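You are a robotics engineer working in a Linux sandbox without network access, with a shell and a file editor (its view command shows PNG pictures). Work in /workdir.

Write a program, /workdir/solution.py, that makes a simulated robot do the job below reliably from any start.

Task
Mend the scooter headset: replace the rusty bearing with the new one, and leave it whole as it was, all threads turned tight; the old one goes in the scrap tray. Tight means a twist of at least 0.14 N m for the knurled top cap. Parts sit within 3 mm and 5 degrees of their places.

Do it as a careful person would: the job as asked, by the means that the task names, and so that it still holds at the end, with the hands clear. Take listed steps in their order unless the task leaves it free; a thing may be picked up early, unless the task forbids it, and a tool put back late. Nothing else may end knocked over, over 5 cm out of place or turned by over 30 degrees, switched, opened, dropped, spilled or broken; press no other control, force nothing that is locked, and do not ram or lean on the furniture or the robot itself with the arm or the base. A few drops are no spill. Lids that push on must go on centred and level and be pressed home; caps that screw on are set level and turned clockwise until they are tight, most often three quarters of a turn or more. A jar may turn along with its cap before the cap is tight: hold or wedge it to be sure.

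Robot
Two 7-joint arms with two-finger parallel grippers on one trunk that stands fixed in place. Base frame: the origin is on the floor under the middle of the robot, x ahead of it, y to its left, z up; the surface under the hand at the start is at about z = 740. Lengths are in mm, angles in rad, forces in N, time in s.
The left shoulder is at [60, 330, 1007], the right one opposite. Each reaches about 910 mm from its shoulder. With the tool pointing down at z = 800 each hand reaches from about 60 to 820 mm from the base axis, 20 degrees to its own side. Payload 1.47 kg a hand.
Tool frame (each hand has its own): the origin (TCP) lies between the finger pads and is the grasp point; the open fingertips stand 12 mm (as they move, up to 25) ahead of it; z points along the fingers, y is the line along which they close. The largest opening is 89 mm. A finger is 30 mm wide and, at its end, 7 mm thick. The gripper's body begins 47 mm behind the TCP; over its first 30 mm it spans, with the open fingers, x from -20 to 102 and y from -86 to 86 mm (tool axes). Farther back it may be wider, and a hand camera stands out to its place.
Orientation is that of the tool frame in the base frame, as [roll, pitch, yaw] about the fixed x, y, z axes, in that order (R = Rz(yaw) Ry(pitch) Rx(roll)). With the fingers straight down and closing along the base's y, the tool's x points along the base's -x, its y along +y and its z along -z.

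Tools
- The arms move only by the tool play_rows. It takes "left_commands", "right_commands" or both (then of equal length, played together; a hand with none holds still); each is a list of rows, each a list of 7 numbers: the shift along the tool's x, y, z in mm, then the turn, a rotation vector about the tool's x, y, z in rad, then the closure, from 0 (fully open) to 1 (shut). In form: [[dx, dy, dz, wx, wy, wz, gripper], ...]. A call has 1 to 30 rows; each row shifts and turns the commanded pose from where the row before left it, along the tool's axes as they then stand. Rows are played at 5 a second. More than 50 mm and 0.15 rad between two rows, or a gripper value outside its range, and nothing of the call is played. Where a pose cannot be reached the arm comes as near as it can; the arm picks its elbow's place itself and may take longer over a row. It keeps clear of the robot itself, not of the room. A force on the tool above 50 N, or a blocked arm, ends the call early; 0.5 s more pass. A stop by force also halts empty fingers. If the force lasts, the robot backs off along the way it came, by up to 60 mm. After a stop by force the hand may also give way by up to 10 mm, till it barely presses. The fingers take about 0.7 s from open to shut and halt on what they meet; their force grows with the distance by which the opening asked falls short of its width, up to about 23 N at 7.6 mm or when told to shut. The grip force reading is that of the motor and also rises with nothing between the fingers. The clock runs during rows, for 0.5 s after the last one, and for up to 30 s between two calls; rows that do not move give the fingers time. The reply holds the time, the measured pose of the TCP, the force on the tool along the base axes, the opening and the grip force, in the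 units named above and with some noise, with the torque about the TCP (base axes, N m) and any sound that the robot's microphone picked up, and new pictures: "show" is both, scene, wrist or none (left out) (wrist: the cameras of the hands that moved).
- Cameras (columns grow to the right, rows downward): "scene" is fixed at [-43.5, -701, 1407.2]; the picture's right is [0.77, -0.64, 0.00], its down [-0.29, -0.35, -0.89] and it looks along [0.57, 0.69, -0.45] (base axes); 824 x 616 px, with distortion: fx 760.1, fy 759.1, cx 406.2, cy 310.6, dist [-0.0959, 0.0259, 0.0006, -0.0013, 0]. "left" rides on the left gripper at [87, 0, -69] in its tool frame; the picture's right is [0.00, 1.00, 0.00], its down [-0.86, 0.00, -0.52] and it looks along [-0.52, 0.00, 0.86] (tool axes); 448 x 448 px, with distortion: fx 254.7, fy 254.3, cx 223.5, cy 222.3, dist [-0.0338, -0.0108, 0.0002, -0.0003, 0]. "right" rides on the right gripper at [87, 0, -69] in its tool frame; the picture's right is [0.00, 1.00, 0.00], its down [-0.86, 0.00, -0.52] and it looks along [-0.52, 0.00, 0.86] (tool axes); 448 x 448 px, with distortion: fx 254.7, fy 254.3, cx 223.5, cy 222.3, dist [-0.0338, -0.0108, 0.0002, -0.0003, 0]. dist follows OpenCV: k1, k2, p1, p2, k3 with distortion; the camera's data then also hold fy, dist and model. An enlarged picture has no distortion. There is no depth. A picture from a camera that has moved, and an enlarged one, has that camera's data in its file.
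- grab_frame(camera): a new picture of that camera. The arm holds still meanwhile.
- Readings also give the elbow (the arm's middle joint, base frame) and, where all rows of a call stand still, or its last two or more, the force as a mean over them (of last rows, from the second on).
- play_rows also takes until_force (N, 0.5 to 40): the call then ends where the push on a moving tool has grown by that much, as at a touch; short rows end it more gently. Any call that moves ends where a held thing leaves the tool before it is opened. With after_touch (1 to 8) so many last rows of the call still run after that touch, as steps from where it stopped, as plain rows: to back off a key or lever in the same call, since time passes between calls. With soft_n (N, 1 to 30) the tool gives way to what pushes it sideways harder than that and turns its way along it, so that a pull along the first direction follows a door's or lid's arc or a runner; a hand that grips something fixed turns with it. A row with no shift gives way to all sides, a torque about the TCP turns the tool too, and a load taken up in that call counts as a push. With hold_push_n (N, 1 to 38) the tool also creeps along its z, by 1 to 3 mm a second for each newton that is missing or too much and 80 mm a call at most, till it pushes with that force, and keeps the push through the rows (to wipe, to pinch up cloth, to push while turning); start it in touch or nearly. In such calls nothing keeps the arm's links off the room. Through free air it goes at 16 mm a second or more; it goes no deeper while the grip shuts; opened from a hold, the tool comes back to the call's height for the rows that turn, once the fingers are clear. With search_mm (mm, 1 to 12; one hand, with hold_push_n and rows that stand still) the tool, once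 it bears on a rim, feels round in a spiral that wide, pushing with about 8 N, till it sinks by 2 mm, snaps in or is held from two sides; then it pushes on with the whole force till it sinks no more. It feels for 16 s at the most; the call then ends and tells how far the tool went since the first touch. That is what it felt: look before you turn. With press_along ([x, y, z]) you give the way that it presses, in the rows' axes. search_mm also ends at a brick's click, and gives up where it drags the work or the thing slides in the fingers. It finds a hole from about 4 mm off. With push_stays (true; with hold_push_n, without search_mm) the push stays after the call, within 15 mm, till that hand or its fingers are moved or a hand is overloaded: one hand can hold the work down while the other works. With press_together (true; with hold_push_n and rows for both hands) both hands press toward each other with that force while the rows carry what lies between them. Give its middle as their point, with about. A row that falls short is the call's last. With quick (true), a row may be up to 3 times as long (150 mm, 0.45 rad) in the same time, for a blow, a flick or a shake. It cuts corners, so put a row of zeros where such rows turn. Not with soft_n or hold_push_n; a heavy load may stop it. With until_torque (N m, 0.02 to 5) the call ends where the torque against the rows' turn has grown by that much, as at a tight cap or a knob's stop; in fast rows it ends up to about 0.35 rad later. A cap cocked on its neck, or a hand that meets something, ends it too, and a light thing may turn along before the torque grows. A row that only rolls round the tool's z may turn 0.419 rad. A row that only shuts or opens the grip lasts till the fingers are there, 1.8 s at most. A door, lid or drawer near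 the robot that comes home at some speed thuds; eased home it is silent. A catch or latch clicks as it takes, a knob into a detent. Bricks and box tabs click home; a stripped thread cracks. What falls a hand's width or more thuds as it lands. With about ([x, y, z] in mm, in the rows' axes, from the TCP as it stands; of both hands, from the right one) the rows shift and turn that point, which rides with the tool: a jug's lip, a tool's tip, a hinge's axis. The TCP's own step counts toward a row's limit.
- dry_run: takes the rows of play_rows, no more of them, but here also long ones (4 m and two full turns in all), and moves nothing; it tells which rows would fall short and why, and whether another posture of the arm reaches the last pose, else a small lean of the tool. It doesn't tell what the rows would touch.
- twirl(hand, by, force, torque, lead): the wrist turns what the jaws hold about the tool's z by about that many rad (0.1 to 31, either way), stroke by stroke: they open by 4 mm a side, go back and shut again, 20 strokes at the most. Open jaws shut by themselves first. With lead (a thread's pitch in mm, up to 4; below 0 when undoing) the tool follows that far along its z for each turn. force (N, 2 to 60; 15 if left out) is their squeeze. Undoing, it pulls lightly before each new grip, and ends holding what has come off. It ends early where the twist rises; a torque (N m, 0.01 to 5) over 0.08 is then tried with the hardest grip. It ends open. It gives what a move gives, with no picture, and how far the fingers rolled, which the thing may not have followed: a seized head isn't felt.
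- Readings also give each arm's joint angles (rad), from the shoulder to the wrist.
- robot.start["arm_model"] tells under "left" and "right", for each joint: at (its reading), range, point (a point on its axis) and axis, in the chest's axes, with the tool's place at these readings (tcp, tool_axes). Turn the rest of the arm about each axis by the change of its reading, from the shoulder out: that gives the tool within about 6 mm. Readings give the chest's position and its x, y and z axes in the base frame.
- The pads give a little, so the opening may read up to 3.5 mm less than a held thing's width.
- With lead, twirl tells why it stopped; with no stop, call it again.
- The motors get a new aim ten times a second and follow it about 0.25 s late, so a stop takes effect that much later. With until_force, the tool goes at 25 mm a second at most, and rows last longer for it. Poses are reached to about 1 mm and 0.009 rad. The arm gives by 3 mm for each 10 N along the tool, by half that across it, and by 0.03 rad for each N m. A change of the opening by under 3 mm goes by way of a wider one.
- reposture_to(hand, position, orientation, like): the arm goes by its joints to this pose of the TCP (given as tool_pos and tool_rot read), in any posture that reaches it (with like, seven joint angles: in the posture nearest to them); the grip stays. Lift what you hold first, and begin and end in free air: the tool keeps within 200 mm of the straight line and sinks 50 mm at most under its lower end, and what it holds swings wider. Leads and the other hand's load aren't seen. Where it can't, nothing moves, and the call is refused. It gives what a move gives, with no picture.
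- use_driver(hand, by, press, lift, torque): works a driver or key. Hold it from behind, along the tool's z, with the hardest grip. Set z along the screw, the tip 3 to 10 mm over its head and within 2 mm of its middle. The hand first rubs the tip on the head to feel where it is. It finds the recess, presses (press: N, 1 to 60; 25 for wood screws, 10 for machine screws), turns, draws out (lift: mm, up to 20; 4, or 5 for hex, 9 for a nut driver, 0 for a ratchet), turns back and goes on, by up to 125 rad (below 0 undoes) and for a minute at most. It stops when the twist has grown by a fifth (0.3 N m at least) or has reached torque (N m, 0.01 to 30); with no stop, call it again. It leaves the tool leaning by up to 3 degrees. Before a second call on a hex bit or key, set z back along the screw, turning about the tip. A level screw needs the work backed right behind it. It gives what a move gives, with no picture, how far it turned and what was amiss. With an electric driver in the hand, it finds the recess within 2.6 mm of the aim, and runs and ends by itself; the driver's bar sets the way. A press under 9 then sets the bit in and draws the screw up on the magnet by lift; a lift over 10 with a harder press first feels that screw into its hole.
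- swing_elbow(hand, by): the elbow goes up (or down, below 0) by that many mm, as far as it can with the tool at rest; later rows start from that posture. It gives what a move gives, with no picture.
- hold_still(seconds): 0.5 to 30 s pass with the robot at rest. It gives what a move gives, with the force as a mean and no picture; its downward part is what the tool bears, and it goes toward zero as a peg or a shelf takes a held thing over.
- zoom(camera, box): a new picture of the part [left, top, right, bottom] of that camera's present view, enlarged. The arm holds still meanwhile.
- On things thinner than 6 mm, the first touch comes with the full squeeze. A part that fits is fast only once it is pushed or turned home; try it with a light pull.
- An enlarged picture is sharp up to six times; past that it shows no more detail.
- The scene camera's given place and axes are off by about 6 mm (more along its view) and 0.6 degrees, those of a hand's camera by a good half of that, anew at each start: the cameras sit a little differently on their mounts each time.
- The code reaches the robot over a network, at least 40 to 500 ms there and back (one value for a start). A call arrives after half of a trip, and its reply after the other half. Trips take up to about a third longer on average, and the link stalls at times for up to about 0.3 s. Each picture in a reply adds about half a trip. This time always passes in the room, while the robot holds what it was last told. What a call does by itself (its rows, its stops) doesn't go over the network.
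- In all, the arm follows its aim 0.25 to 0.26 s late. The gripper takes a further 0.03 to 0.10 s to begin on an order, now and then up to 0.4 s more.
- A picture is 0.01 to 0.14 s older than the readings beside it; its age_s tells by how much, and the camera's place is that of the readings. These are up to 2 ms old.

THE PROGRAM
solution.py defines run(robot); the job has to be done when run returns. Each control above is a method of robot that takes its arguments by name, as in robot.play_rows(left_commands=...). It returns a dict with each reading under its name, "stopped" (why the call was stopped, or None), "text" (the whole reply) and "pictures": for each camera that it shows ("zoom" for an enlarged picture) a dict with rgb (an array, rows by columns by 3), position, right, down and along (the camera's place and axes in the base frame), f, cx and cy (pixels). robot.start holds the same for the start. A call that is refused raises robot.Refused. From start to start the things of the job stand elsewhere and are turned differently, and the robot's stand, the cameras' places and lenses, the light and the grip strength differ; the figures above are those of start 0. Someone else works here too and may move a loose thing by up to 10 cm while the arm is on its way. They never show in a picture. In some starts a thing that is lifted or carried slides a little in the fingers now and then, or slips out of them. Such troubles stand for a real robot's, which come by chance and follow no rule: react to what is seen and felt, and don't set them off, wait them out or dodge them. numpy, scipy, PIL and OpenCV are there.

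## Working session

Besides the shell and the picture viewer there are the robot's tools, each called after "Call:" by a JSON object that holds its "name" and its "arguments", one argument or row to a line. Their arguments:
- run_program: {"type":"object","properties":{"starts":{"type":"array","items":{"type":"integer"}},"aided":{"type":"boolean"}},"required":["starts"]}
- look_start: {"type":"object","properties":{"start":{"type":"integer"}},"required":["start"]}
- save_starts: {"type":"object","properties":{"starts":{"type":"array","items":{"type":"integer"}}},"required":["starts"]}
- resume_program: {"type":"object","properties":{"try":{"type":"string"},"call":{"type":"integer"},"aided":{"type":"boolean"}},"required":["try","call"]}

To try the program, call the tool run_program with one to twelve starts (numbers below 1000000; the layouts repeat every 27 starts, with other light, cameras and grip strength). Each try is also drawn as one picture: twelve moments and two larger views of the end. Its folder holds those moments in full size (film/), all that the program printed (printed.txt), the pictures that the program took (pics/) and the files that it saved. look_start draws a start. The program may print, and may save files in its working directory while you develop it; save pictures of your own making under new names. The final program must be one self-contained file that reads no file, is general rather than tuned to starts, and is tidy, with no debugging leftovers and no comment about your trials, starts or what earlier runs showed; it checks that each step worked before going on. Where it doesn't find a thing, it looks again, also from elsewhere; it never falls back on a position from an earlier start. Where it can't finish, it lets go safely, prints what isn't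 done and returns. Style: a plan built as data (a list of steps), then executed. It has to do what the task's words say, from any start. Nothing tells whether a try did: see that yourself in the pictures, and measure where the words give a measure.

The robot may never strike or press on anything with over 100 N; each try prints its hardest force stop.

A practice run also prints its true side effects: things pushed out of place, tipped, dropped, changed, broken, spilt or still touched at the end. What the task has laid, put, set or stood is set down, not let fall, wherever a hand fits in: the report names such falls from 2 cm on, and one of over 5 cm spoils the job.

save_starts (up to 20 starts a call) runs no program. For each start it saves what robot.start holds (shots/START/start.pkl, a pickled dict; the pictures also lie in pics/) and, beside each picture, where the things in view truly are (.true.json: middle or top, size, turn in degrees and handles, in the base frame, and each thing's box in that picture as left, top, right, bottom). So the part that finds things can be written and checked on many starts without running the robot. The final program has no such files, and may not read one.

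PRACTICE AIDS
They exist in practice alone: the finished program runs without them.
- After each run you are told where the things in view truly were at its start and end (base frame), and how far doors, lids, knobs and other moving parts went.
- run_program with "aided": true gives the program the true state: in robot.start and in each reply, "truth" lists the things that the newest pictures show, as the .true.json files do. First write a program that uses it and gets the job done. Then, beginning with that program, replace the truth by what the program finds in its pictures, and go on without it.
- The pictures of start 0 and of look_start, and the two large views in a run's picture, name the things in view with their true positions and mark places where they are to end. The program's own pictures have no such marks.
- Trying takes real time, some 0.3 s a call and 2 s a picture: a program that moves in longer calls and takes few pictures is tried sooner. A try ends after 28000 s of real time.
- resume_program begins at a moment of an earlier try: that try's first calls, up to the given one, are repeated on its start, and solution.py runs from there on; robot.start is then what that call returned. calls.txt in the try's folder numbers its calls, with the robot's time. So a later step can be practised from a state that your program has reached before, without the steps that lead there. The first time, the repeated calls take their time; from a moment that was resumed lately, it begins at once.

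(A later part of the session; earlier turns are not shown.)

```bash
cd /workdir && sed -n 760,1260p main.py
```

```text
        return bool(stopped)

    def move(self, *places, step=40, **limit):
        self.aim = places[-1]
        return self.follow([place.pose for place in path([self.place(places[0].hold), *places], step)], **limit)

    def shift(self, by, step=40, **limit):
        shares = np.linspace(0, 1, math.ceil(np.linalg.norm(by) / step + 1e-9) + 1)[1:]
        return self.follow([(self.position + share * by, self.axes) for share in shares], **limit)

    def can_move(self, *places):
        """Whether the arm gets through the places."""
        way = path([self.place(places[0].hold), *places], 40)
        rows = self.rows_to([place.pose for place in way[::-math.ceil(len(way) / 30)][::-1]], longest=10)
        return 'fall short' not in self.robot.dry_run(right_commands=rows)['text']

    def trim(self, place, within=0.6):
        """Takes up the small miss with which a move ends."""
        for _ in range(3):
            miss = place.point - self.point(place.hold)
            if np.linalg.norm(miss) > within:
                self.move(place.moved(-0.4 * miss))

    def steady_twist(self):
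        """The twist as a mean of several readings."""
        readings = [self.twist]
        for _ in range(2):
            self.play(self.still(1))
            readings.append(self.twist)
        return np.mean(readings)

    def set_opening(self, opening):
        self.load = None
        closure = float(np.clip(1 - opening / OPEN, 0, 1))
        if closure != self.closure:
            self.closure = closure
            self.play(self.still(3))

    def open_for(self, hold):
        self.set_opening(hold.width + hold.play)

    def grasp(self, part, hold, slack=0):
        """Shuts the fingers; True if they halt at the width of the hold."""
        self.set_opening(0)
        if max(hold.width - 3.5 - slack, 4) < self.opening < hold.width + 1.5 + (slack if part in (CAP, CLAMP) else 0):
            self.load, self.hold, self.load_width = part, hold, self.opening
        return self.load is part

    def unwind(self, place):
        """Goes to the place by the joints, ending in an easy posture."""
        position, axes = place.pose
        orientation = Rotation.from_matrix(axes).as_euler('xyz')
        self.state = self.robot.reposture_to(hand='right', position=position.tolist(),
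                                             orientation=orientation.tolist(), like=EASY_POSTURE)
        self.play(self.still(2))

    def look(self):
        return View(self.robot.grab_frame(camera='right')['pictures']['right'], self.mount, self.balance)

    def look_at(self, point, size):
        """An enlarged picture that spans about size around point."""
        self.lens.position, self.lens.axes = self.position + self.axes @ self.eye, self.axes @ self.eye_axes
        edge = min(self.lens.rgb.shape[:2])
        half = np.clip(self.lens.focal[0] * size / 2 / np.linalg.norm(point - self.lens.position), edge / 12, edge / 2)
        middle = np.clip(self.lens.pixels(point), half, edge - half)
        box = [int(value) for value in (*(middle - half), *(middle + half))]
        return View(self.robot.zoom(camera='right', box=box)['pictures']['zoom'], self.mount, self.balance)


# ---------------------------------------------------------------- the bench

def block_table(blocks):
    """The blocks as rows of the lower corner, the upper corner and the radius."""
    return np.array([[*np.array(spans).T.ravel(), radius] for *spans, radius in blocks]).reshape(-1, 7)


class Bench:
    """What is known of the things on the board."""

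    def __init__(self, top):
        self.top = top            # middle of the steerer's top
        self.rear = -90           # heading from the headset to the rear wheel, and of the clamp's lugs
        self.tray = None          # corners of its rim
        self.stand = None         # where the new bearing stood
        self.stack = [OLD, BLUE, COVER, GOLD, PURPLE, CLAMP, CAP]
        self.lying = {}           # the Rest of each loose part
        self.fallen = set()       # the parts that have slipped or been moved, and may have turned over
        self.strokes = 0          # how many strokes the cap has been screwed in by

    @property
    def board(self):
        return self.top[2] - BOARD_DROP

    @property
    def front(self):
        return in_wrist_range(self.rear + 180)

    @property
    def frame(self):
        return np.array([unit(self.rear - 90), unit(self.rear), UP])

    def spot(self, side, back, height=0):
        return at_height(self.top, self.board) + np.array([side, back, height]) @ self.frame

    def local(self, points):
        return (points - at_height(self.top, self.board)) @ self.frame.T

    def seat(self, part):
        return self.top + part.seat * UP

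    def carry_height(self, part):
        """Height of the pinch at which the part passes over the headset."""
        over = CAP.seat if CAP in self.stack else 0
        return self.top[2] + over + 14 + max(part.height - part.grip, 12)

    def in_tray(self, point, margin=0):
        if self.tray is None:
            return False
        return cv2.pointPolygonTest(self.tray[:, :2].astype(np.float32), tuple(point[:2]), True) > margin

    def at_headset(self, point):
        return apart(point, self.top) < 25

    def ground(self, point):
        """The height of what a part at that place stands on."""
        if self.at_headset(point):
            return self.top[2] + (CLAMP.seat if CLAMP in self.stack else -10)
        side, back, _ = self.local(point)
        on_board = BOARD_SIDES[0] < side < BOARD_SIDES[1] and BOARD_ENDS[0] < back < BOARD_ENDS[1]
        return self.board + (TRAY_FLOOR if self.in_tray(point) else 0) - (0 if on_board else BOARD_THICK)

    def footing(self, part, point):
        """The height of what that part stands on at that place: the ground or another part."""
        return max([self.ground(point), *[top[2] for top in self.perches(part) if apart(top, point) < 28]])

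    def perches(self, part):
        """The tops of the other loose parts, if that part may have fallen on one of them."""
        return [rest.middle + other.body / 2 * UP for other, rest in self.lying.items()
                if other is not part and part in self.fallen]

    def in_bounds(self, point):
        room = self.room(np.array([[*at_height(point, self.board), 0]]), block_table(OUT_OF_BOUNDS))
        return room > 10 and self.local(point)[0] < TABLE_SIDE and not self.at_headset(point)

    def note_loose(self, part, point):
        self.stack = [other for other in self.stack if other is not part]
        self.lying[part] = Rest(at_height(point, self.ground(point) + part.height / 2))

    def post(self, top, radius):
        side, back, height = self.local(top)
        return (side, side), (back, back), (-BOARD_THICK, height), radius

    def fixtures(self, low=False):
        """The blocks that the hand must never touch; the board is one of them if the hand is to go beside it."""
        headset = self.post(self.seat(CAP) if CAP in self.stack else self.top, 20)
        board = (BOARD_SIDES, BOARD_ENDS, (-BOARD_THICK, 0), 0)
        return block_table([*SCOOTER, *OUT_OF_BOUNDS, headset, *[board] * low])

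    def clutter(self, but=None):
        """The blocks of the small things on the board."""
        blocks = [] if self.stand is None else [self.post(self.stand, 18)]
        if self.tray is not None:
            blocks += [self.post(point, 2) for ends in zip(self.tray, np.roll(self.tray, 1, axis=0))
                       for point in np.linspace(*ends, 12, endpoint=False)]
        for part, rest in self.lying.items():
            if part is not but:
                level = abs(rest.axis[2]) > 0.9
                top = rest.middle + (part.body / 2 if level else 20) * UP
                blocks.append(self.post(top, part.hold.width / 2 if level else 26))
                if rest.lugs is not None:
                    blocks.append(self.post(top + 24 * at_height(rest.lugs, 0), 12))
        return block_table(blocks)

    def blocks(self, but=None):
        return np.vstack([self.fixtures(), self.clutter(but)])

    def room(self, balls, blocks):
        """The least room between the balls and the blocks."""
        centres = self.local(balls[:, :3])[:, None]
        gaps = np.maximum(np.maximum(blocks[:, :3] - centres, centres - blocks[:, 3:6]), 0)
        sideways = np.maximum(np.hypot(gaps[..., 0], gaps[..., 1]) - blocks[:, 6], 0)
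        return (np.hypot(sideways, gaps[..., 2]) - balls[:, 3:]).min(initial=1000)

    def room_at(self, point, but=None):
        """How far the nearest thing on the board is from that place."""
        return self.room(np.array([[*at_height(point, self.board + 2), 0]]), self.blocks(but))

    def bay(self):
        """The free place near the headset over which parts go up and down."""
        def cost(back):
            spot = self.spot(ROW - 10, back, 60)
            crowding = 200 if self.in_tray(spot) else 2 * max(0, 55 - self.room_at(spot))
            return 0.15 * abs(back) + crowding + strain(Place(RING, spot, self.front))

        return self.spot(ROW - 10, min(range(-120, 300, 20), key=cost), 50)


# ---------------------------------------------------------------- the job

# way_in: the last, straight stretch to the place
Option = namedtuple('Option', 'cost place way_in note', defaults=(np.zeros(3), None))


class Job:
    def __init__(self, robot):
        self.robot = robot
        self.hand = Hand(robot)
        self.arm = Arm(robot.start)
        self.bench = None
        self.trail = deque(maxlen=3)          # the last ways that the hand went
        self.offset = None        # from the pinch to the held part's top centre, in the tool's frame
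        self.lean = None          # the lean at which the held part is upright

    # ------------------------------------------------------------ finding ways

    def clearance(self, places, blocks):
        """The least room that the hand and its load have at these places."""
        balls = [hand_balls(place) for place in places]
        if self.hand.load:
            balls += [[[*place.point, 25]] for place in places]
        return self.bench.room(np.vstack(balls), blocks)

    def arm_follows(self, places, blocks):
        """Whether the arm gets through the places, clear of the blocks and of the robot itself."""
        hand, bench = self.hand, self.bench
        balls = self.arm.forearm(hand.joints, path([hand.place(places[0].hold), *places], 30))
        if balls is None or underside(balls) < min(bench.board + 3, underside(balls[:FOREARM_BALLS]) - 1):
            return False
        needed = min(10, bench.room(balls[:FOREARM_BALLS], blocks) - 3)
        return bench.room(balls, blocks) >= needed and hand.can_move(*places)

    def route(self, place, way_in=np.zeros(3)):
        """A clear way to where the way in to the place begins: up, across and down, as low as can be; or None.

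        Wide turns are made high up, where the wrist is well bent, and with the tool upright if need be.
        """
        start, end = self.hand.place(place.hold), place.moved(-way_in)
        blocks, top = self.bench.blocks(), self.bench.top[2]
        needed = np.clip(self.clearance([end], blocks) - 1, 0, 8)
        low = max(start.point[2], end.point[2])
        least = max(low, top + 20) if abs(end.heading - start.heading) > WIDE_TURN else low
        heights = [z for z in sorted([low + 20, low + 50, low + 110, top + 20, top + 60, top + 100]) if z > least]
        heights = [least] + [z for z in heights if z <= top + 100]
        plain = [[start.at_height(z), end.at_height(z), end] for z in heights]
        upright = [[start.moved(25 * UP), start.leaning(20).at_height(z), end.leaning(20).at_height(z),
                    end.moved(25 * UP), end] for z in heights if z > low + 60]
        leans_back = min(start.hold.lean, end.hold.lean) < -5 and least > low
        for way in upright + plain if leans_back else plain + upright:
            if self.clearance([way[0], *path(way, 15)], blocks) >= needed and self.arm_follows([*way, place], blocks):
                return way
        return None

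    def go(self, way):
        """Follows a way; behind the scooter, where little is known, ready to stop at a touch."""
        hand = self.hand
        self.trail.append([hand.place(way[0].hold), *way])
        side, _, height = self.bench.local(way[-1].point)
        if side > -40 or height > BOARD_DROP:
            hand.move(*way)
        elif hand.move(*way, until_force=10):
            hand.barred.append(way[-1])
            raise Mishap('the hand met something behind the scooter')

    def travel(self, place):
        way = self.route(place)
        if way is None and self.ease_arm(always=True):
            way = self.route(place)
        if way is None:
            raise Mishap('there is no clear way for the hand')
        self.go(way)

    def ease_arm(self, always=False):
        """Puts the empty arm back in an easy posture if it has wound itself up; True if it did.

        Where no way leads up into free air, the hand first goes back the way it came.
        """
        hand, bench = self.hand, self.bench
        if hand.load or not (always or hand.wound_up):
            return False
        free_air, blocks = Place(RING, bench.spot(110, 40, BOARD_DROP + 110), bench.front), bench.blocks()
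        while True:
            overhead = hand.place(RING).at_height(free_air.point[2])
            way = self.route(free_air) or self.route(overhead) or self.route(overhead.leaning(20))
            if way:
                hand.move(*way)
                hand.unwind(free_air)
                self.trail.clear()
                return True
            if not self.trail:
                return False
            back = self.trail.pop()[::-1]
            if self.clearance(path([hand.place(back[0].hold), *back], 15), blocks) < 0 or not hand.can_move(*back):
                return False
            hand.move(*back)

    def drawback(self, option, fixtures, clutter):
        """The cost of an option with that of straining the arm and of crowding things; infinite if it can't be."""
        bench, place = self.bench, option.place
        cost = strain(place)
        if cost > 250 or underside(hand_balls(place)[FINGER_BALLS:]) < bench.board + 2:
            return math.inf
        if any(place.resembles(other, 90) for other in self.hand.barred):
            cost += 1000
        sweep = np.vstack([hand_balls(place.moved(-share * option.way_in)) for share in (0, 0.2, 0.5, 1)])
        shut = hand_balls(place._replace(hold=place.hold._replace(play=0)))
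        room = bench.room(sweep, fixtures[bool(bench.ground(place.point) < bench.board)])
        spare = bench.room(np.vstack([sweep, shut]), clutter)
        if room < 1 or spare < -4:
            return math.inf
        return option.cost + cost + 6 * max(0, 10 - min(room, spare)) + 100 * max(0, 1 - spare)

    def rate(self, options, but=None):
        """The options with their drawbacks, the best first."""
        fixtures, clutter = [self.bench.fixtures(low) for low in (False, True)], self.bench.clutter(but)
        return sorted(((self.drawback(option, fixtures, clutter), option) for option in options), key=itemgetter(0))

    def go_to_best(self, options, but=None):
        """Goes to where the way in of the best option begins, of those that are clear and in reach; tells which."""
        barred = []
        for cost, option in self.rate(options, but):
            if cost == math.inf or len(barred) > 40:
                break
            if not any(option.place.resembles(other.place, 50) and np.allclose(option.way_in, other.way_in, atol=15)
                       for other in barred):
                way = self.route(option.place, option.way_in)
                if way:
                    self.go(way)
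                    return option
                barred.append(option)
        return None

    # ------------------------------------------------------------ looking round

    def rest_left_arm(self):
        self.hand.state = self.robot.reposture_to(hand='left', **LEFT_REST)
        if np.linalg.norm(np.subtract(self.hand.state['left_tool_pos'], LEFT_REST['position'])) > 30:
            raise Mishap('the left arm is not out of the way')

    def find_headset(self):
        hand, rays = self.hand, []
        lookouts = [Place(RING, np.array(point, float), 90) for point in LOOKOUTS]
        hand.unwind(lookouts[0])
        for lookout in lookouts:
            hand.move(lookout)
            overview = hand.look()
            ray = clamp_ray(overview)
            if ray is None:
                continue
            clamps = [point for point, gap in (crossing(ray, other) for other in rays) if gap < 15]
            if clamps:
                break
            rays.append(ray)
        else:
            raise Mishap('the headset is not to be seen')
        guess = clamps[0] + (CAP.seat + CLAMP.height / 2 - 5) * UP
        hand.balance = hand.balance * white_balance(overview, Bench(guess - CAP.seat * UP))
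        hand.move(Place(RING, guess + 65 * UP, 90))
        view = hand.look_at(guess, 130)
        for rough in spots(view, CAP, guess, 35):
            top, share = fit_circles(view, rough, CAP.edges, 5, 24)
            if share > 0.3:
                break
        else:
            raise Mishap('the top cap is not to be seen')
        self.bench = Bench(top - CAP.seat * UP)
        self.calibrate(CAP)
        self.bench.rear = self.clamp_heading()

    def cap_heading(self, turn):
        return bearing_of(self.bench.top - SHOULDER) + turn

    def calibrate(self, part):
        """Looks at the topmost part from all sides, to learn its place and the camera's seat."""
        hand, bench, pictures = self.hand, self.bench, []
        mount, centre = hand.mount, bench.seat(part)
        self.ease_arm()
        self.travel(Place(RING, centre + 30 * UP, bench.front))
        for hold, heading in ((RING, bench.front), (CAP.hold, self.cap_heading(50)), (CAP.hold, self.cap_heading(-50)),
                              (RING, self.cap_heading(-55)), (CAP.hold, self.cap_heading(0))):
            hand.move(Place(hold, centre + (22 if hold is RING else 16) * UP, heading))
            pictures.append(hand.look_at(centre, 85).picture)
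        for span, depth in ((9, 10), (2, 4), (1, 2)):
            views = [View(picture, mount, hand.balance) for picture in pictures]
            fits = [fit_circles(view, centre, part.edges, span, depth) for view in views]
            mount, centre, miss = solve_mount(views, [fit[0] for fit in fits])
        if miss > (1.5 if part is CAP else 0.9) or min(fit[1] for fit in fits) < 0.25:
            raise Mishap(f'the views of the {part.name} do not agree')
        hand.mount, bench.top = mount, centre - part.seat * UP

    def clamp_heading(self):
        bench = self.bench
        self.travel(Place(RING, bench.top + 40 * UP, bench.front))
        return lug_heading(self.hand.look_at(bench.seat(CLAMP), 90), bench.seat(CLAMP))

    def find_tray(self):
        bench = self.bench
        for side, back in ((110, 60), (130, -70), (130, 250), (20, 130), (-70, 250)):
            self.travel(Place(RING, bench.spot(side, back, BOARD_DROP + 60), bench.front))
            corners = tray_corners(self.hand.look(), bench.spot(70, 0, TRAY_RIM), 450)
            if corners is not None:
                bench.tray = corners
                return
        raise Mishap('the scrap tray is not to be seen')

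    def inspect(self, target, size, rises):
        """A picture of target from one of those heights, from straight above if that can be; or None."""
        bench, options = self.bench, []
        hold, scooter = corner_hold(self.hand.opening, 45, 0), block_table(SCOOTER)
        sides, slants, turns = (0, 60, -60, 130, -130, 220), (0, 0.3, 0.8), (0, -30, -60, -90, 30)
        for rise, side, slant, turn in product(rises, sides, slants, turns):
            if slant == 0 and (side or size > 150):
                continue
            heading = bench.front + turn
            away = side * bench.frame[0] - slant * (rise + EYE_HEIGHT) * unit(heading)
            place = Place(hold, target + rise * UP + away, heading)
            position, axes = place.pose
            sight = position + axes @ self.hand.eye - target
            if abs(sight @ axes[:, 1]) < 0.65 * abs(sight @ axes @ self.hand.eye_axes[:, 2]):
                line = np.array([[*(target + share * sight), 0] for share in np.arange(0.15, 1, 0.07)])
                hidden = 0 if size > 150 or target[2] > bench.top[2] else max(0, 24 - bench.room(line, scooter))
                options.append(Option(0.4 * rise + 0.5 * abs(side) + 90 * slant + 0.3 * abs(turn) + 15 * hidden, place))
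        if self.go_to_best(options) or (self.ease_arm() and self.go_to_best(options)):
            return self.hand.look_at(target, size)
        return None

    def strays(self, view, part, spot):
        """The places in a wide picture where the part might stand on its rim."""
        fingers = view.pixels(hand_balls(self.hand.place(Hold(OPEN, 0, 0, 0)))[:FINGER_BALLS, :3])
        return [place for place in patches(view, part, spot + part.hold.width / 2 * UP, 230)
                if np.linalg.norm(fingers - view.pixels(place), axis=1).min() > 0.15 * view.focal[0]
                and self.bench.ground(place) >= self.bench.board and self.bench.room_at(place, part) > 0]

    def likely_places(self, part):
        """Yields where the part was last, then whatever looks like it from there outward, then what might be it."""
        bench, doubtful = self.bench, []
        tried = [rest.middle for other, rest in bench.lying.items() if other is not part and part is CAP]
        sweep = [bench.spot(side, back) for side in (ROW, -110) for back in range(-530, 700, 240)]
        last = bench.lying[part].middle if part in bench.lying else bench.spot(ROW, 0)
        sweep.sort(key=lambda spot: apart(spot, last))
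        if part in bench.lying:
            if not bench.at_headset(last) or self.on_top(part, self.look_at_headset(part)):
                yield last
            sweep.insert(0, at_height(last, bench.board))
        for spot in sweep:
            view = self.inspect(spot, 340, (170, 260, 350))
            if view is None:
                continue
            guesses = list(filter(bench.in_bounds, spots(view, part, spot + min(part.height, 22) * UP, 230)))[:3]
            for perch in bench.perches(part):
                guesses += spots(view, part, perch + part.height * UP, 22)
            for guess in guesses:
                if all(apart(guess, other) > 20 for other in tried):
                    tried.append(guess)
                    yield guess
            if part is not CLAMP:
                doubtful += [place for place in self.strays(view, part, spot)
                             if all(apart(place, other) > 20 for other in doubtful)]
        yield from sorted(doubtful, key=lambda place: apart(place, last))[:10]
        if part in bench.fallen and self.on_top(part, self.look_at_headset(part)):
            yield bench.top

    def locate(self, part, shunned=()):
        """Finds out where and how a loose part lies, passing over the shunned places."""
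        bench = self.bench
        self.ease_arm()
        self.hand.set_opening(OPEN)
        for guess in self.likely_places(part):
            for _ in range(3):
                ground = bench.footing(part, guess)
                view = self.inspect(at_height(guess, ground + part.height), 100, (40, 100, 180, 270))
                rest = view and make_out(view, part, at_height(guess, ground + part.height), ground,
                                         may_be_over=part in bench.fallen)
                if part in bench.lying and not (rest and rest.sure and apart(rest.middle, guess) < 9):
                    bench.fallen.add(part)
                if rest is None or any(apart(rest.middle, place) < 20 for place in shunned):
                    break
                if apart(rest.middle, guess) < 9 and bench.footing(part, rest.middle) == ground:
                    bench.lying[part] = rest
                    return rest
                guess = rest.middle
        if part in bench.fallen:
            self.note_loss(part, bench.top)
        raise Mishap(f'the {part.name} is not to be found')

    def find_new_bearing(self):
        self.bench.stand = self.locate(NEW).middle - NEW.body / 2 * UP

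    def sight_steerer(self, view):
        """Follows the steerer's top, as the scooter gives a little in its chocks."""
        for span in (4, 14):
            top, share = fit_circles(view, self.bench.top, STEERER_EDGES, span, 0)
            if share > 0.55:
                self.bench.top = at_height(top, self.bench.top[2])
                return

    def look_at_headset(self, part):
        """A picture of the steerer's top and of the part's seat."""
        bench = self.bench
        if part is CAP:
            self.travel(Place(RING, bench.seat(CAP) + 30 * UP, bench.front))
            return self.hand.look_at(bench.seat(CAP), 85)
```

View /workdir/runs/035_start330/film.png

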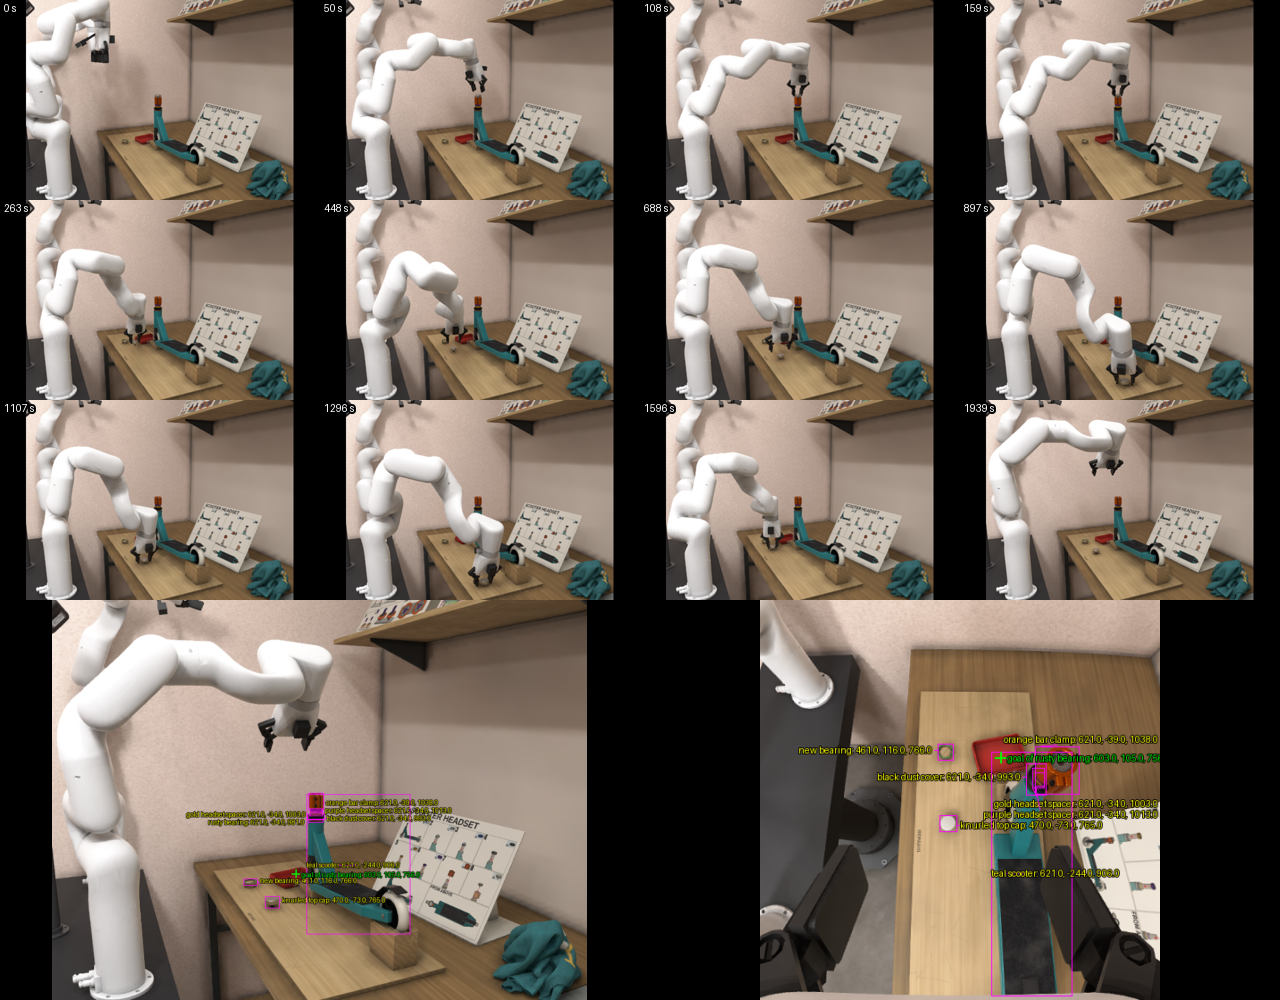

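```bash
cd /workdir && sed -n 1260,1818p main.py
```

```text
            return self.hand.look_at(bench.seat(CAP), 85)
        self.travel(Place(RING, bench.top + 50 * unit(bench.rear) + 30 * UP, bench.front))
        view = self.hand.look_at((bench.seat(part) + bench.top) / 2, 90)
        self.sight_steerer(view)
        return view

    def bare_clamp(self, view):
        """The share of the fitted clamp's top that the picture shows."""
        return view.sample(view.likeness(ANY_ORANGE), (self.bench.seat(CLAMP) + 17.5 * AROUND)[None]).mean()

    def ring_share(self, part, view, rise):
        """The share of a ring's near side that the picture shows that far above its seat."""
        near_side = unit(self.bench.rear + np.arange(-60, 61, 5.0))
        face = np.linspace(part.band[0] + 0.7, part.band[1] - 0.7, 4)[:, None, None] * near_side
        return view.sample(view.likeness(part.colour), self.bench.seat(part) + rise * UP + face).mean()

    def seated(self, part, view):
        """Whether the picture shows the part at its seat."""
        if part is not CAP:
            return self.ring_share(part, view, 0) > 0.4
        top, share = fit_circles(view, self.bench.seat(CAP), CAP.edges, 4, 8)
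        return share > 0.3 and apart(top, self.bench.top) < 3 and self.bare_clamp(view) < 0.2

    def threaded(self, part, view):
        """Whether the picture shows the part at its seat or hanging on the steerer above it."""
        rises = np.arange(4, 2 - part.seat, 4)
        return self.seated(part, view) or any(self.ring_share(part, view, rise) > 0.65 for rise in rises)

    def on_top(self, part, view):
        """Whether the picture shows the part lying on top of the headset."""
        top = self.bench.top
        if part is CAP:
            return self.bare_clamp(view) < 0.85
        return fit_circles(view, top, STEERER_EDGES, 4, 0)[1] < 0.6 or spots(view, part, top + part.height / 2 * UP, 15)

    def see_in_hand(self, part):
        """Measures how the part sits in the fingers."""
        hand = self.hand
        now = hand.place(part.hold)
        view = hand.look_at(now.point + part.grip * UP, 85)
        top, share = fit_circles(view, now.point + part.grip * UP, part.edges, 6, 8)
        if share < 0.3:
            raise Mishap(f'the {part.name} does not sit right in the fingers')
        self.offset, self.lean = (top - now.point) @ hand.axes, part.hold.lean
        if part is CLAMP:
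            foot, share = fit_circles(view, top - CLAMP.height * UP, BORE_EDGE, 7, 0)
            if share > 0.45:
                self.lean = now.hold.lean - math.degrees(math.atan2((foot - top) @ unit(now.heading), CLAMP.height))
        return view

    def held_top(self, part):
        return self.hand.point(part.hold) + self.hand.axes @ self.offset

    def holding_at(self, part, top, heading):
        """The place that has the held part upright, with its top centre at top."""
        place = Place(part.hold, top, heading).leaning(self.lean)
        return place.moved(-place.axes @ self.offset)

    # ------------------------------------------------------------ loose parts

    def grip(self, part, rest, heading, lean, play):
        """The place at which to take a loose part with that heading and lean."""
        across = unit(heading + 90)
        lugs = 0 if rest.lugs is None else abs(rest.lugs @ across)
        lugs_out = max(0, (CLAMP.hold.width / 2 + LUGS) * lugs + 10 * math.sqrt(max(0, 1 - lugs ** 2)) - 20.3)
        ends = min(1, abs(rest.axis @ across))
        width = part.hold.width * math.sqrt(1 - ends ** 2) + part.body * ends + lugs_out
        point = rest.middle + (lugs_out and lugs_out / 2 * np.sign(rest.lugs @ across)) * across
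        if abs(rest.axis[2]) > 0.9:
            depth = part.grip if rest.axis[2] > 0 or part is CLAMP else part.body - 1.2
            if part is CAP and rest.axis[2] > 0 and not rest.sure:
                depth = part.height - 4
            return Place(corner_hold(width, lean, play), point + (part.body / 2 - depth) * UP, heading)
        height = max(point[2] - 5, self.bench.footing(part, point) + 2 + 15 * math.sin(math.radians(abs(lean))))
        return Place(Hold(width, lean, 0, play), at_height(point, height), heading)

    def grips(self, part, rest, failed):
        """The ways to take a loose part. The note is the lean at which to lay it down again, if it must be.

        The best takes it as the headset needs it, the next best tilts it upright, and the rest only move it.
        None has the tray's wall between the fingers.
        """
        tilt = angle_between(rest.axis, UP)
        level = abs(rest.axis[2]) > 0.9
        along = rest.lugs if level else rest.axis
        for turn, lean, play in product(range(0, 360, 10 if along is None else 30), LEANS, (18, 10)):
            heading = in_wrist_range(turn if along is None else bearing_of(along) + turn)
            place = self.grip(part, rest, heading, lean, play)
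            jaw = (place.hold.width + play) / 2 * place.axes[:, 1]
            if self.bench.in_tray(place.point + jaw) != self.bench.in_tray(place.point - jaw):
                continue
            square = along is None or turn % 180 == 0
            sense = -np.sign(lean + 0.1) if level else np.sign(rest.axis @ unit(heading))
            after = lean + sense * min(tilt, 90 if part is CLAMP else TOPPLE)
            if rest.sure and lean == part.hold.lean and (along is None or turn == 180):
                cost, after = 0, None
            elif tilt > 20 and square and LEAN_LIMITS[0] <= after <= LEAN_LIMITS[1]:
                cost = 150 + 0.3 * abs(after - 20)
            else:
                cost, after = 400 + 0.5 * abs(lean - 20) + (0 if square else 40 if turn % 90 == 0 else 150), lean
            cost += 0.3 * abs(heading - self.bench.front) + 5 * (18 - play)
            cost += 250 * sum(place.resembles(other, 15) for other in failed)
            yield Option(cost, place, -35 * UP, after)
            if lean >= 45:
                yield Option(cost + 40, place, 80 * place.axes[:, 2], after)

    def laying_heading(self, part, rest, place, lean):
        """The heading at which a part that was taken at that place comes to lie handily at that lean."""
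        turn = Place(place.hold, place.point, 0).leaning(lean).axes @ place.axes.T
        if abs((turn @ rest.axis)[2]) < (0.85 if lean == place.hold.lean else 0.2):
            return self.bench.front + (100 - bearing_of(turn @ rest.axis)) % 180 - 100
        if part is CLAMP:
            return in_wrist_range(self.bench.rear - bearing_of(turn @ rest.lugs))
        return place.heading + math.copysign(35, self.bench.front - place.heading)

    def close_on(self, part, place, slack=0):
        """Comes to the place with the open fingers round the part and takes hold of it, if it can."""
        hand = self.hand
        if hand.move(place, step=10, until_force=7) and np.linalg.norm(hand.point(place.hold) - place.point) > 3:
            return False
        hand.trim(place)
        return hand.grasp(part, place.hold, slack)

    def free_from_wall(self, part, rest):
        """Gets a ring away from the tray's wall with the shut fingers; True if it tried to.

        A ring that lies flat is drawn along by its bore. One that stands or leans is pushed over above the wall.
        """
        hand, bench = self.hand, self.bench
        radius, level, inside = part.hold.width / 2, abs(rest.axis[2]) > 0.9, bench.in_tray(rest.middle)
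        by_wall = bench.in_tray(rest.middle, 0 if level else -radius) and not bench.in_tray(rest.middle, radius + 18)
        if not by_wall or part in (CAP, CLAMP):
            return False
        way = unit(bearing_of(bench.tray.mean(0) - rest.middle)) * (1 if inside else -1)
        if level:
            start = at_height(rest.middle, bench.ground(rest.middle) + 2.5)
            stroke = (apart(start, bench.tray.mean(0)) + 7) * way
        else:
            start, stroke = at_height(rest.middle - (radius + 14) * way, bench.tray[0, 2] + 3), (radius + 20) * way

        def course(heading):
            return [Place(HOOK, start + by, heading) for by in (0, stroke, stroke + 45 * UP)]

        hand.open_for(HOOK)
        option = self.go_to_best((Option(60 * abs(way @ unit(heading)) + 0.3 * abs(heading - bench.front),
                                         course(heading)[0], -45 * UP) for heading in range(-140, 215, 10)
                                  if self.clearance(path(course(heading), 10), bench.fixtures()) > 8), but=part)
        if option is None or not self.arm_follows(course(option.place.heading), bench.fixtures()):
            return False
        if not hand.move(option.place, step=10, until_force=5) or hand.point(HOOK)[2] < start[2] + 2:
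            hand.shift(stroke, step=5, until_force=6)
            bench.note_loose(part, hand.point(HOOK) + (-7 if level else radius) * way)
        hand.shift(45 * UP, step=15)
        return True

    def pick_up(self, part):
        """Takes a loose part; if it lies awkwardly, lays it down in a better way until it can be taken well."""
        hand, bench, failed, shunned, used = self.hand, self.bench, [], [], []
        for attempt in range(12):
            rest = self.locate(part, shunned)
            if attempt < 3 and self.free_from_wall(part, rest):
                continue
            option = self.go_to_best(self.grips(part, rest, failed), but=part)
            if option is None and self.ease_arm(always=True):
                option = self.go_to_best(self.grips(part, rest, failed), but=part)
            if option is None or sum(apart(rest.middle, place.point) < 15 for place in failed) > 3:
                shunned.append(rest.middle)
                continue
            hand.open_for(option.place.hold)
            if not self.close_on(part, option.place, slack=0 if option.note is None else 15):
                failed.append(option.place)
                bench.fallen.add(part)
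                hand.open_for(option.place.hold)
                hand.move(option.place.moved(-option.way_in), step=15)
                continue
            del bench.lying[part]
            if hand.shift(-option.way_in, step=5, until_force=12):
                raise Mishap(f'the {part.name} is caught on something')
            if option.note is None:
                return
            self.lay_down(option.note, self.laying_heading(part, rest, option.place, option.note), used=used)
            used.append(bench.lying[part].middle)
        raise Mishap(f'the {part.name} cannot be taken up')

    def berths(self, lean, heading, distance=0, used=()):
        """The ways to lay the held part on a free spot, about that distance from the bay, away from used spots."""
        bench, part, bay = self.bench, self.hand.load, self.bench.bay()
        wanted = part.hold.width / 2 + (35 if part in (CAP, CLAMP) else 20)
        for side, back in product((ROW, ROW - 35, ROW + 35), range(-280, 470, 20)):
            spot = bench.spot(side, back)
            room = bench.room_at(spot)
            if room < wanted - 12 or bench.in_tray(spot) or (distance and apart(spot, bay) < 65):
                continue
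            cost = (abs(side - ROW) + 0.15 * abs(apart(spot, bay) - distance) + 4 * max(0, wanted - room)
                    + strain(Place(part.hold, spot, bench.front)) + 60 * sum(apart(spot, old) < 50 for old in used))
            for turn in (0, -25, 25, -50, 50, -90, 90, -130, 130, 180):
                place = Place(self.hand.hold._replace(lean=lean, play=18), spot, in_wrist_range(heading + turn))
                balls = hand_balls(place)
                lowest = min(underside(balls[:FINGER_BALLS]) - 0.5, underside(balls[FINGER_BALLS:]) - 3)
                rise = bench.board - lowest
                yield Option(cost + 0.015 * turn ** 2, place.moved(rise * UP), (rise - 50) * UP)

    def lay_down(self, lean, heading, distance=0, used=()):
        """Lowers the held part on a free spot, at that lean and heading if that can be, and lets go."""
        hand, bench, part = self.hand, self.bench, self.hand.load
        now = hand.place(hand.hold)
        option = (self.go_to_best(self.berths(lean, heading, distance, used))
                  or self.go_to_best(self.berths(now.hold.lean, now.heading)))
        if option is None and now.point[2] > bench.board + 100:
            raise Mishap(f'there is no room for the {part.name}')
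        hand.move(option.place if option else now.at_height(bench.ground(now.point)), step=3, until_force=2.5)
        bench.lying[part] = Rest(hand.point(hand.hold))
        hand.set_opening(hand.opening + 18)
        hand.shift(45 * UP, step=15)

    def carry_down(self, heading):
        """Takes the held part from over the headset down into the bay, at that heading if that can be."""
        hand, bench = self.hand, self.bench
        if hand.point(hand.hold)[2] > bench.board + 200:
            place = Place(hand.hold, bench.bay(), bench.front)
            turned = [Option(abs(turn), place._replace(heading=heading + turn)) for turn in (0, -20, 20, -35, 35)]
            if heading == bench.front or not self.go_to_best(turned):
                self.travel(place)

    def put_aside(self, part):
        """Takes the part off and lays it in the row; the first go farthest, so that none is carried over another."""
        bench = self.bench
        self.take(part)
        self.carry_down(bench.front)
        self.lay_down(part.hold.lean, bench.front, 40 * len(bench.stack) + 30)
        self.locate(part)

    def tray_berths(self, part):
        """The ways to lay the held part in the middle of the tray."""
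        point = at_height(self.bench.tray.mean(0), self.bench.board + TRAY_FLOOR + part.height - part.grip)
        return [Option(0.3 * abs(heading - self.hand.heading), Place(part.hold._replace(play=12), point, heading),
                       -80 * UP) for heading in range(-140, 215, 10)]

    def scrap(self, part):
        """Brings the part down in the bay, carries it low over the tray and sets it down in the middle."""
        hand, bench = self.hand, self.bench
        self.take(part)
        self.carry_down(self.rate(self.tray_berths(part))[0][1].place.heading)
        for _ in range(4):
            option = self.go_to_best(self.tray_berths(part))
            corners = option and tray_corners(hand.look(), bench.tray.mean(0), 200)
            if corners is None:
                self.find_tray()
                continue
            bench.tray = corners
            if apart(corners.mean(0), option.place.point) < 12:
                break
        else:
            raise Mishap('the scrap tray cannot be made out')
        middle, heading = at_height(bench.tray.mean(0), option.place.point[2] + part.grip), option.place.heading
        self.see_in_hand(part)
        hand.move(self.holding_at(part, middle + 30 * UP, heading))
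        touched = hand.move(self.holding_at(part, middle - 7 * UP, heading), step=3, until_force=2.5)
        if not touched or self.held_top(part)[2] > middle[2] + 12:
            hand.shift(45 * UP)
            raise Mishap(f'the {part.name} did not come to stand in the tray')
        bench.lying[part] = Rest(middle - part.body / 2 * UP)
        hand.open_for(option.place.hold)
        hand.shift(85 * UP, step=15)
        corners = tray_corners(hand.look(), bench.tray.mean(0), 200)
        if corners is None:
            self.find_tray()
        else:
            bench.tray = corners
        seen = fit_circles(hand.look_at(middle, 100), middle, part.edges, 8, 4)[1] > 0.3
        if not (seen and bench.in_tray(middle)) and not bench.in_tray(self.locate(part).middle):
            raise Mishap(f'the {part.name} is not in the tray')

    # ------------------------------------------------------------ the stack

    def take(self, part):
        """Gets the part into the hand from wherever it is."""
        if part not in self.bench.stack:
            self.pick_up(part)
            self.see_in_hand(part)
        elif part is CAP:
            self.unscrew_cap()
        else:
            self.pull_off(part)

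    def lift_off(self, part, hold):
        """Draws the held part up off the steerer; False if it sticks."""
        hand, bench = self.hand, self.bench
        height = max(bench.top[2] + part.height - part.grip + 12, hand.point(hold)[2])
        clear = Place(hold, at_height(bench.top, height), hand.heading)
        for _ in range(5):
            if not hand.move(clear, step=5, until_force=8):
                if part in bench.stack:
                    bench.stack.remove(part)
                return True
            if hand.force[2] < -20:
                break
        return False

    def pull_off(self, part):
        hand, bench = self.hand, self.bench
        self.ease_arm()
        heading = in_wrist_range(self.clamp_heading() + 180) if part is CLAMP else bench.front
        hand.open_for(part.hold)
        view = self.look_at_headset(part)
        if part in bench.fallen and not self.threaded(part, view):
            hand.lost = part
            raise Mishap(f'the {part.name} is not on the steerer')
        self.travel(Place(part.hold, bench.top + 25 * UP, heading))
        hanging = np.arange(10, 10 - part.seat, 10) if part in bench.fallen else ()
        for rise in (0, 0.8, -0.8, *hanging):
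            if self.close_on(part, Place(part.hold, bench.seat(part) + (rise - part.grip) * UP, heading)):
                break
            hand.open_for(part.hold)
        else:
            if part in bench.fallen:
                bench.note_loose(part, bench.top)
            bench.fallen.add(part)
            raise Mishap(f'the fingers did not close on the {part.name}')
        if not self.lift_off(part, part.hold):
            raise Mishap(f'the {part.name} sticks on the steerer')

    def thread_on(self, part, heading):
        """Lowers the held part over the steerer, or the cap into it, till it is seated."""
        hand, bench = self.hand, self.bench
        for _ in range(3):
            hand.move(self.holding_at(part, bench.top + (part.height + 6) * UP, heading))
            view = self.see_in_hand(part)
            if part is not CAP:
                self.sight_steerer(view)
            if part is CLAMP:
                heading = hand.heading + wrap(bench.rear - lug_heading(view, self.held_top(part)))
            mouth = bench.top + part.height * UP
            place = self.holding_at(part, mouth + 3 * UP, heading)
            hand.move(place)
            hand.trim(place, 0.5)
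            entry = 4 if part is CAP else 10
            hand.move(self.holding_at(part, mouth - (entry + 5) * UP, heading), step=2, until_force=3.5)
            if self.held_top(part)[2] < mouth[2] - entry:
                break
        else:
            raise Mishap(f'the {part.name} does not go on')
        if part is CAP:
            return
        for _ in range(6):
            hand.move(self.holding_at(part, bench.seat(part) - 3 * UP, heading), step=4, until_force=6)
            if self.held_top(part)[2] < bench.seat(part)[2] + 1.8 or hand.force[2] > 12:
                break
        if self.held_top(part)[2] > bench.seat(part)[2] + 4.5:
            raise Mishap(f'the {part.name} does not go down to its seat')

    def bring(self, part, heading):
        """Takes the part and puts it on the steerer, still held."""
        hand, bench = self.hand, self.bench
        self.take(part)
        if hand.point(part.hold)[2] > bench.board + 200:
            self.see_in_hand(part)
        elif abs(hand.heading - bench.front) < WIDE_TURN:
            self.travel(Place(part.hold, bench.bay(), bench.front))
        self.travel(Place(part.hold, at_height(bench.top, bench.carry_height(part)), heading))
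        self.thread_on(part, heading)
        bench.stack.append(part)

    def leave_headset(self, hold):
        """Opens the fingers and rises clear of the steerer."""
        hand, bench = self.hand, self.bench
        hand.open_for(hold)
        hand.shift(max(bench.carry_height(PURPLE) + 4 - hand.point(hold)[2], 1) * UP, step=20)

    def fit(self, part):
        self.bring(part, self.bench.front)
        self.leave_headset(part.hold)
        if not self.seated(part, self.look_at_headset(part)):
            raise Mishap(f'the {part.name} is not seen at its seat')
        if part is CLAMP and abs(wrap(self.clamp_heading() - self.bench.rear)) > 3.2:
            raise Mishap('the bar clamp is not in line with the scooter')

    # ------------------------------------------------------------ the cap

    def turn_cap(self, height, end, **limit):
        """Turns about the steerer to that heading, following the thread from that height."""
        hand = self.hand
        start = Place(CAP.hold, at_height(self.bench.top, height), hand.heading)
        rise = THREAD_PITCH * (end - start.heading) / 360
        way = path([start, start.moved(rise * UP)._replace(heading=end)], 40)
        return hand.follow([place.pose for place in way], **limit)

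    def regrip_cap(self, height, heading):
        hand = self.hand
        hand.open_for(CAP.hold)
        place = Place(CAP.hold, at_height(self.bench.top, height), heading)
        hand.move(place.moved(UP), place)
        hand.trim(place, 1.2)
        if not hand.grasp(CAP, CAP.hold):
            raise Mishap('the fingers did not close on the top cap')

    def come_round_cap(self):
        hand, bench = self.hand, self.bench
        self.ease_arm()
        hand.open_for(CAP.hold)
        self.travel(Place(CAP.hold, bench.seat(CAP) + 16 * UP, self.cap_heading(0)))
        round_cap = Place(CAP.hold, bench.seat(CAP) - (CAP.grip - 1) * UP, self.cap_heading(0))
        if hand.move(round_cap, step=10, until_force=8):
            raise Mishap('something is in the way of the fingers at the top cap')

    def unscrew_cap(self):
        hand, bench = self.hand, self.bench
        lowest = bench.seat(CAP)[2] - CAP.grip
        self.come_round_cap()
        for stroke in range(30):
            self.regrip_cap(lowest + min(stroke * THREAD_PITCH * STROKE / 360, 4.5), self.cap_heading(-STROKE / 2))
            self.turn_cap(hand.point(CAP.hold)[2], self.cap_heading(STROKE / 2))
            if not hand.shift(20 * UP, step=2, until_force=5 + max(0, hand.force[2])):
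                bench.stack.remove(CAP)
                return
        raise Mishap('the top cap does not come off')

    def screw_on_cap(self):
        hand, bench = self.hand, self.bench
        start, end = self.cap_heading(STROKE / 2), self.cap_heading(-STROKE / 2)
        lowest = bench.seat(CAP)[2] - CAP.grip
        if CAP in bench.stack:
            self.come_round_cap()
            self.regrip_cap(lowest + 2, start)
        else:
            self.bring(CAP, start)
            bench.strokes = 0
        height = hand.point(CAP.hold)[2] - 0.5
        for _ in range(24):
            if self.turn_cap(height, end, until_torque=0.12) and bench.strokes:
                break
            bench.strokes += 1
            height = max(height - THREAD_PITCH * STROKE / 360, lowest)
            self.regrip_cap(height, start)
        else:
            raise Mishap('the top cap does not get tight')
        if bench.strokes * STROKE < LEAST_TURN:
            self.leave_headset(CAP.hold)
            self.put_aside(CAP)
            raise Mishap('the top cap jammed before it was down')
        self.regrip_cap(lowest, start)
        slack = hand.steady_twist()
        for _ in range(15):
            self.turn_cap(lowest, hand.heading - 3)
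            if hand.twist - slack > 2.2 * TIGHT:
                break
        twist = hand.steady_twist() - slack
        hand.open_for(CAP.hold)
        hand.move(Place(CAP.hold, at_height(bench.top, lowest + 1), self.cap_heading(0)))
        self.leave_headset(CAP.hold)
        if twist < 1.3 * TIGHT:
            raise Mishap('the top cap is not tight')

    def check_headset(self):
        bench = self.bench
        if abs(wrap(self.clamp_heading() - bench.rear)) > 4.5:
            raise Mishap('the bar clamp has turned')
        top, share = fit_circles(self.hand.look_at(bench.seat(CAP), 85), bench.seat(CAP), CAP.edges, 3, 8)
        if share < 0.3 or top[2] > bench.seat(CAP)[2] + 5:
            raise Mishap('the top cap does not sit down on the clamp')

    # ------------------------------------------------------------ after a mishap

    def recover(self):
        """Gets the hand empty and clear of the work, and notes where the part in hand has ended."""
        hand, bench = self.hand, self.bench
        if bench is None:
            return
        hand.play(hand.still(3))
        part, point = hand.load or hand.lost, hand.point(hand.hold)
        at_headset = bench.at_headset(point)
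        on_steerer = at_headset and abs(hand.opening - STEERER_WIDTH) < 2 and point[2] < bench.top[2] + 1
        if hand.lost:
            bench.fallen.add(part)
            if hand.closure == 1 and hand.opening > 4 and not on_steerer:
                hand.load, hand.load_width, hand.lost = part, hand.opening, None
        if hand.load and (not at_headset or self.lift_off(part, hand.hold)):
            self.carry_down(bench.front)
            self.lay_down(hand.hold.lean, bench.front)
            return
        hand.lost = part
        if at_headset:
            self.leave_headset(corner_hold(COVER.hold.width, hand.hold.lean))
        else:
            hand.set_opening(max(hand.opening, hand.hold.width + hand.hold.play))
            if point[2] < bench.top[2]:
                hand.shift(30 * UP, step=5, until_force=10)
        if part:
            self.note_loss(part, point)

    def note_loss(self, part, point):
        """Looks whether a part that left the fingers at that point is on the headset."""
        bench = self.bench
        self.hand.lost = None
        bench.note_loose(part, bench.bay() if bench.at_headset(point) else point)
        view = self.look_at_headset(part)
        if self.threaded(part, view):
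            bench.stack.append(part)
            del bench.lying[part]
        elif self.on_top(part, view):
            bench.note_loose(part, bench.top)

    def let_go(self):
        """The last resort: lowers what the hand holds till it touches something, and opens."""
        hand = self.hand
        if hand.load:
            hand.move(hand.place(hand.hold).at_height(self.bench.board - BOARD_THICK), step=4, until_force=3)
        hand.set_opening(OPEN)

    def withdraw(self):
        self.travel(Place(RING, self.bench.spot(130, 120, BOARD_DROP + 130), self.bench.front))
        self.hand.set_opening(OPEN)


# ---------------------------------------------------------------- the plan

Step = namedtuple('Step', 'words action things', defaults=((),))
UPPER_RINGS = (CLAMP, PURPLE, GOLD, COVER, BLUE)
PLAN = [
    Step('move the left arm out of the way', Job.rest_left_arm),
    Step('find the headset', Job.find_headset),
    Step('find the scrap tray', Job.find_tray),
    Step('find the new bearing', Job.find_new_bearing),
    Step('unscrew the top cap and put it aside', Job.put_aside, (CAP,)),
    Step('measure the open headset', Job.calibrate, (CLAMP,)),
    *[Step(f'take off the {part.name}', Job.put_aside, (part,)) for part in UPPER_RINGS],
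    Step('put the rusty bearing in the scrap tray', Job.scrap, (OLD,)),
    *[Step(f'fit the {part.name}', Job.fit, (part,)) for part in (NEW, *reversed(UPPER_RINGS))],
    Step('screw the top cap on tight', Job.screw_on_cap),
    Step('check the headset', Job.check_headset),
    Step('take the hand away', Job.withdraw),
]
TRIES = 6


def carry_out(job, step, after_mishap=False):
    """Tries the step until it works; tells the last trouble if it never does."""
    last = None
    for _ in range(TRIES):
        try:
            if after_mishap:
                job.recover()
            step.action(job, *step.things)
            return None
        except (Mishap, job.robot.Refused) as trouble:
            after_mishap, last = True, trouble
    return last


def run(robot):
    job = Job(robot)
    for number, step in enumerate(PLAN):
        trouble = carry_out(job, step)
        if trouble:
            if job.bench and carry_out(job, PLAN[-1], after_mishap=True):
                carry_out(job, Step('let go', Job.let_go))
            print(f'Stopped because {trouble}. Not done:', '; '.join(left.words for left in PLAN[number:-1]))
            return
    print('The headset is mended.')
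```

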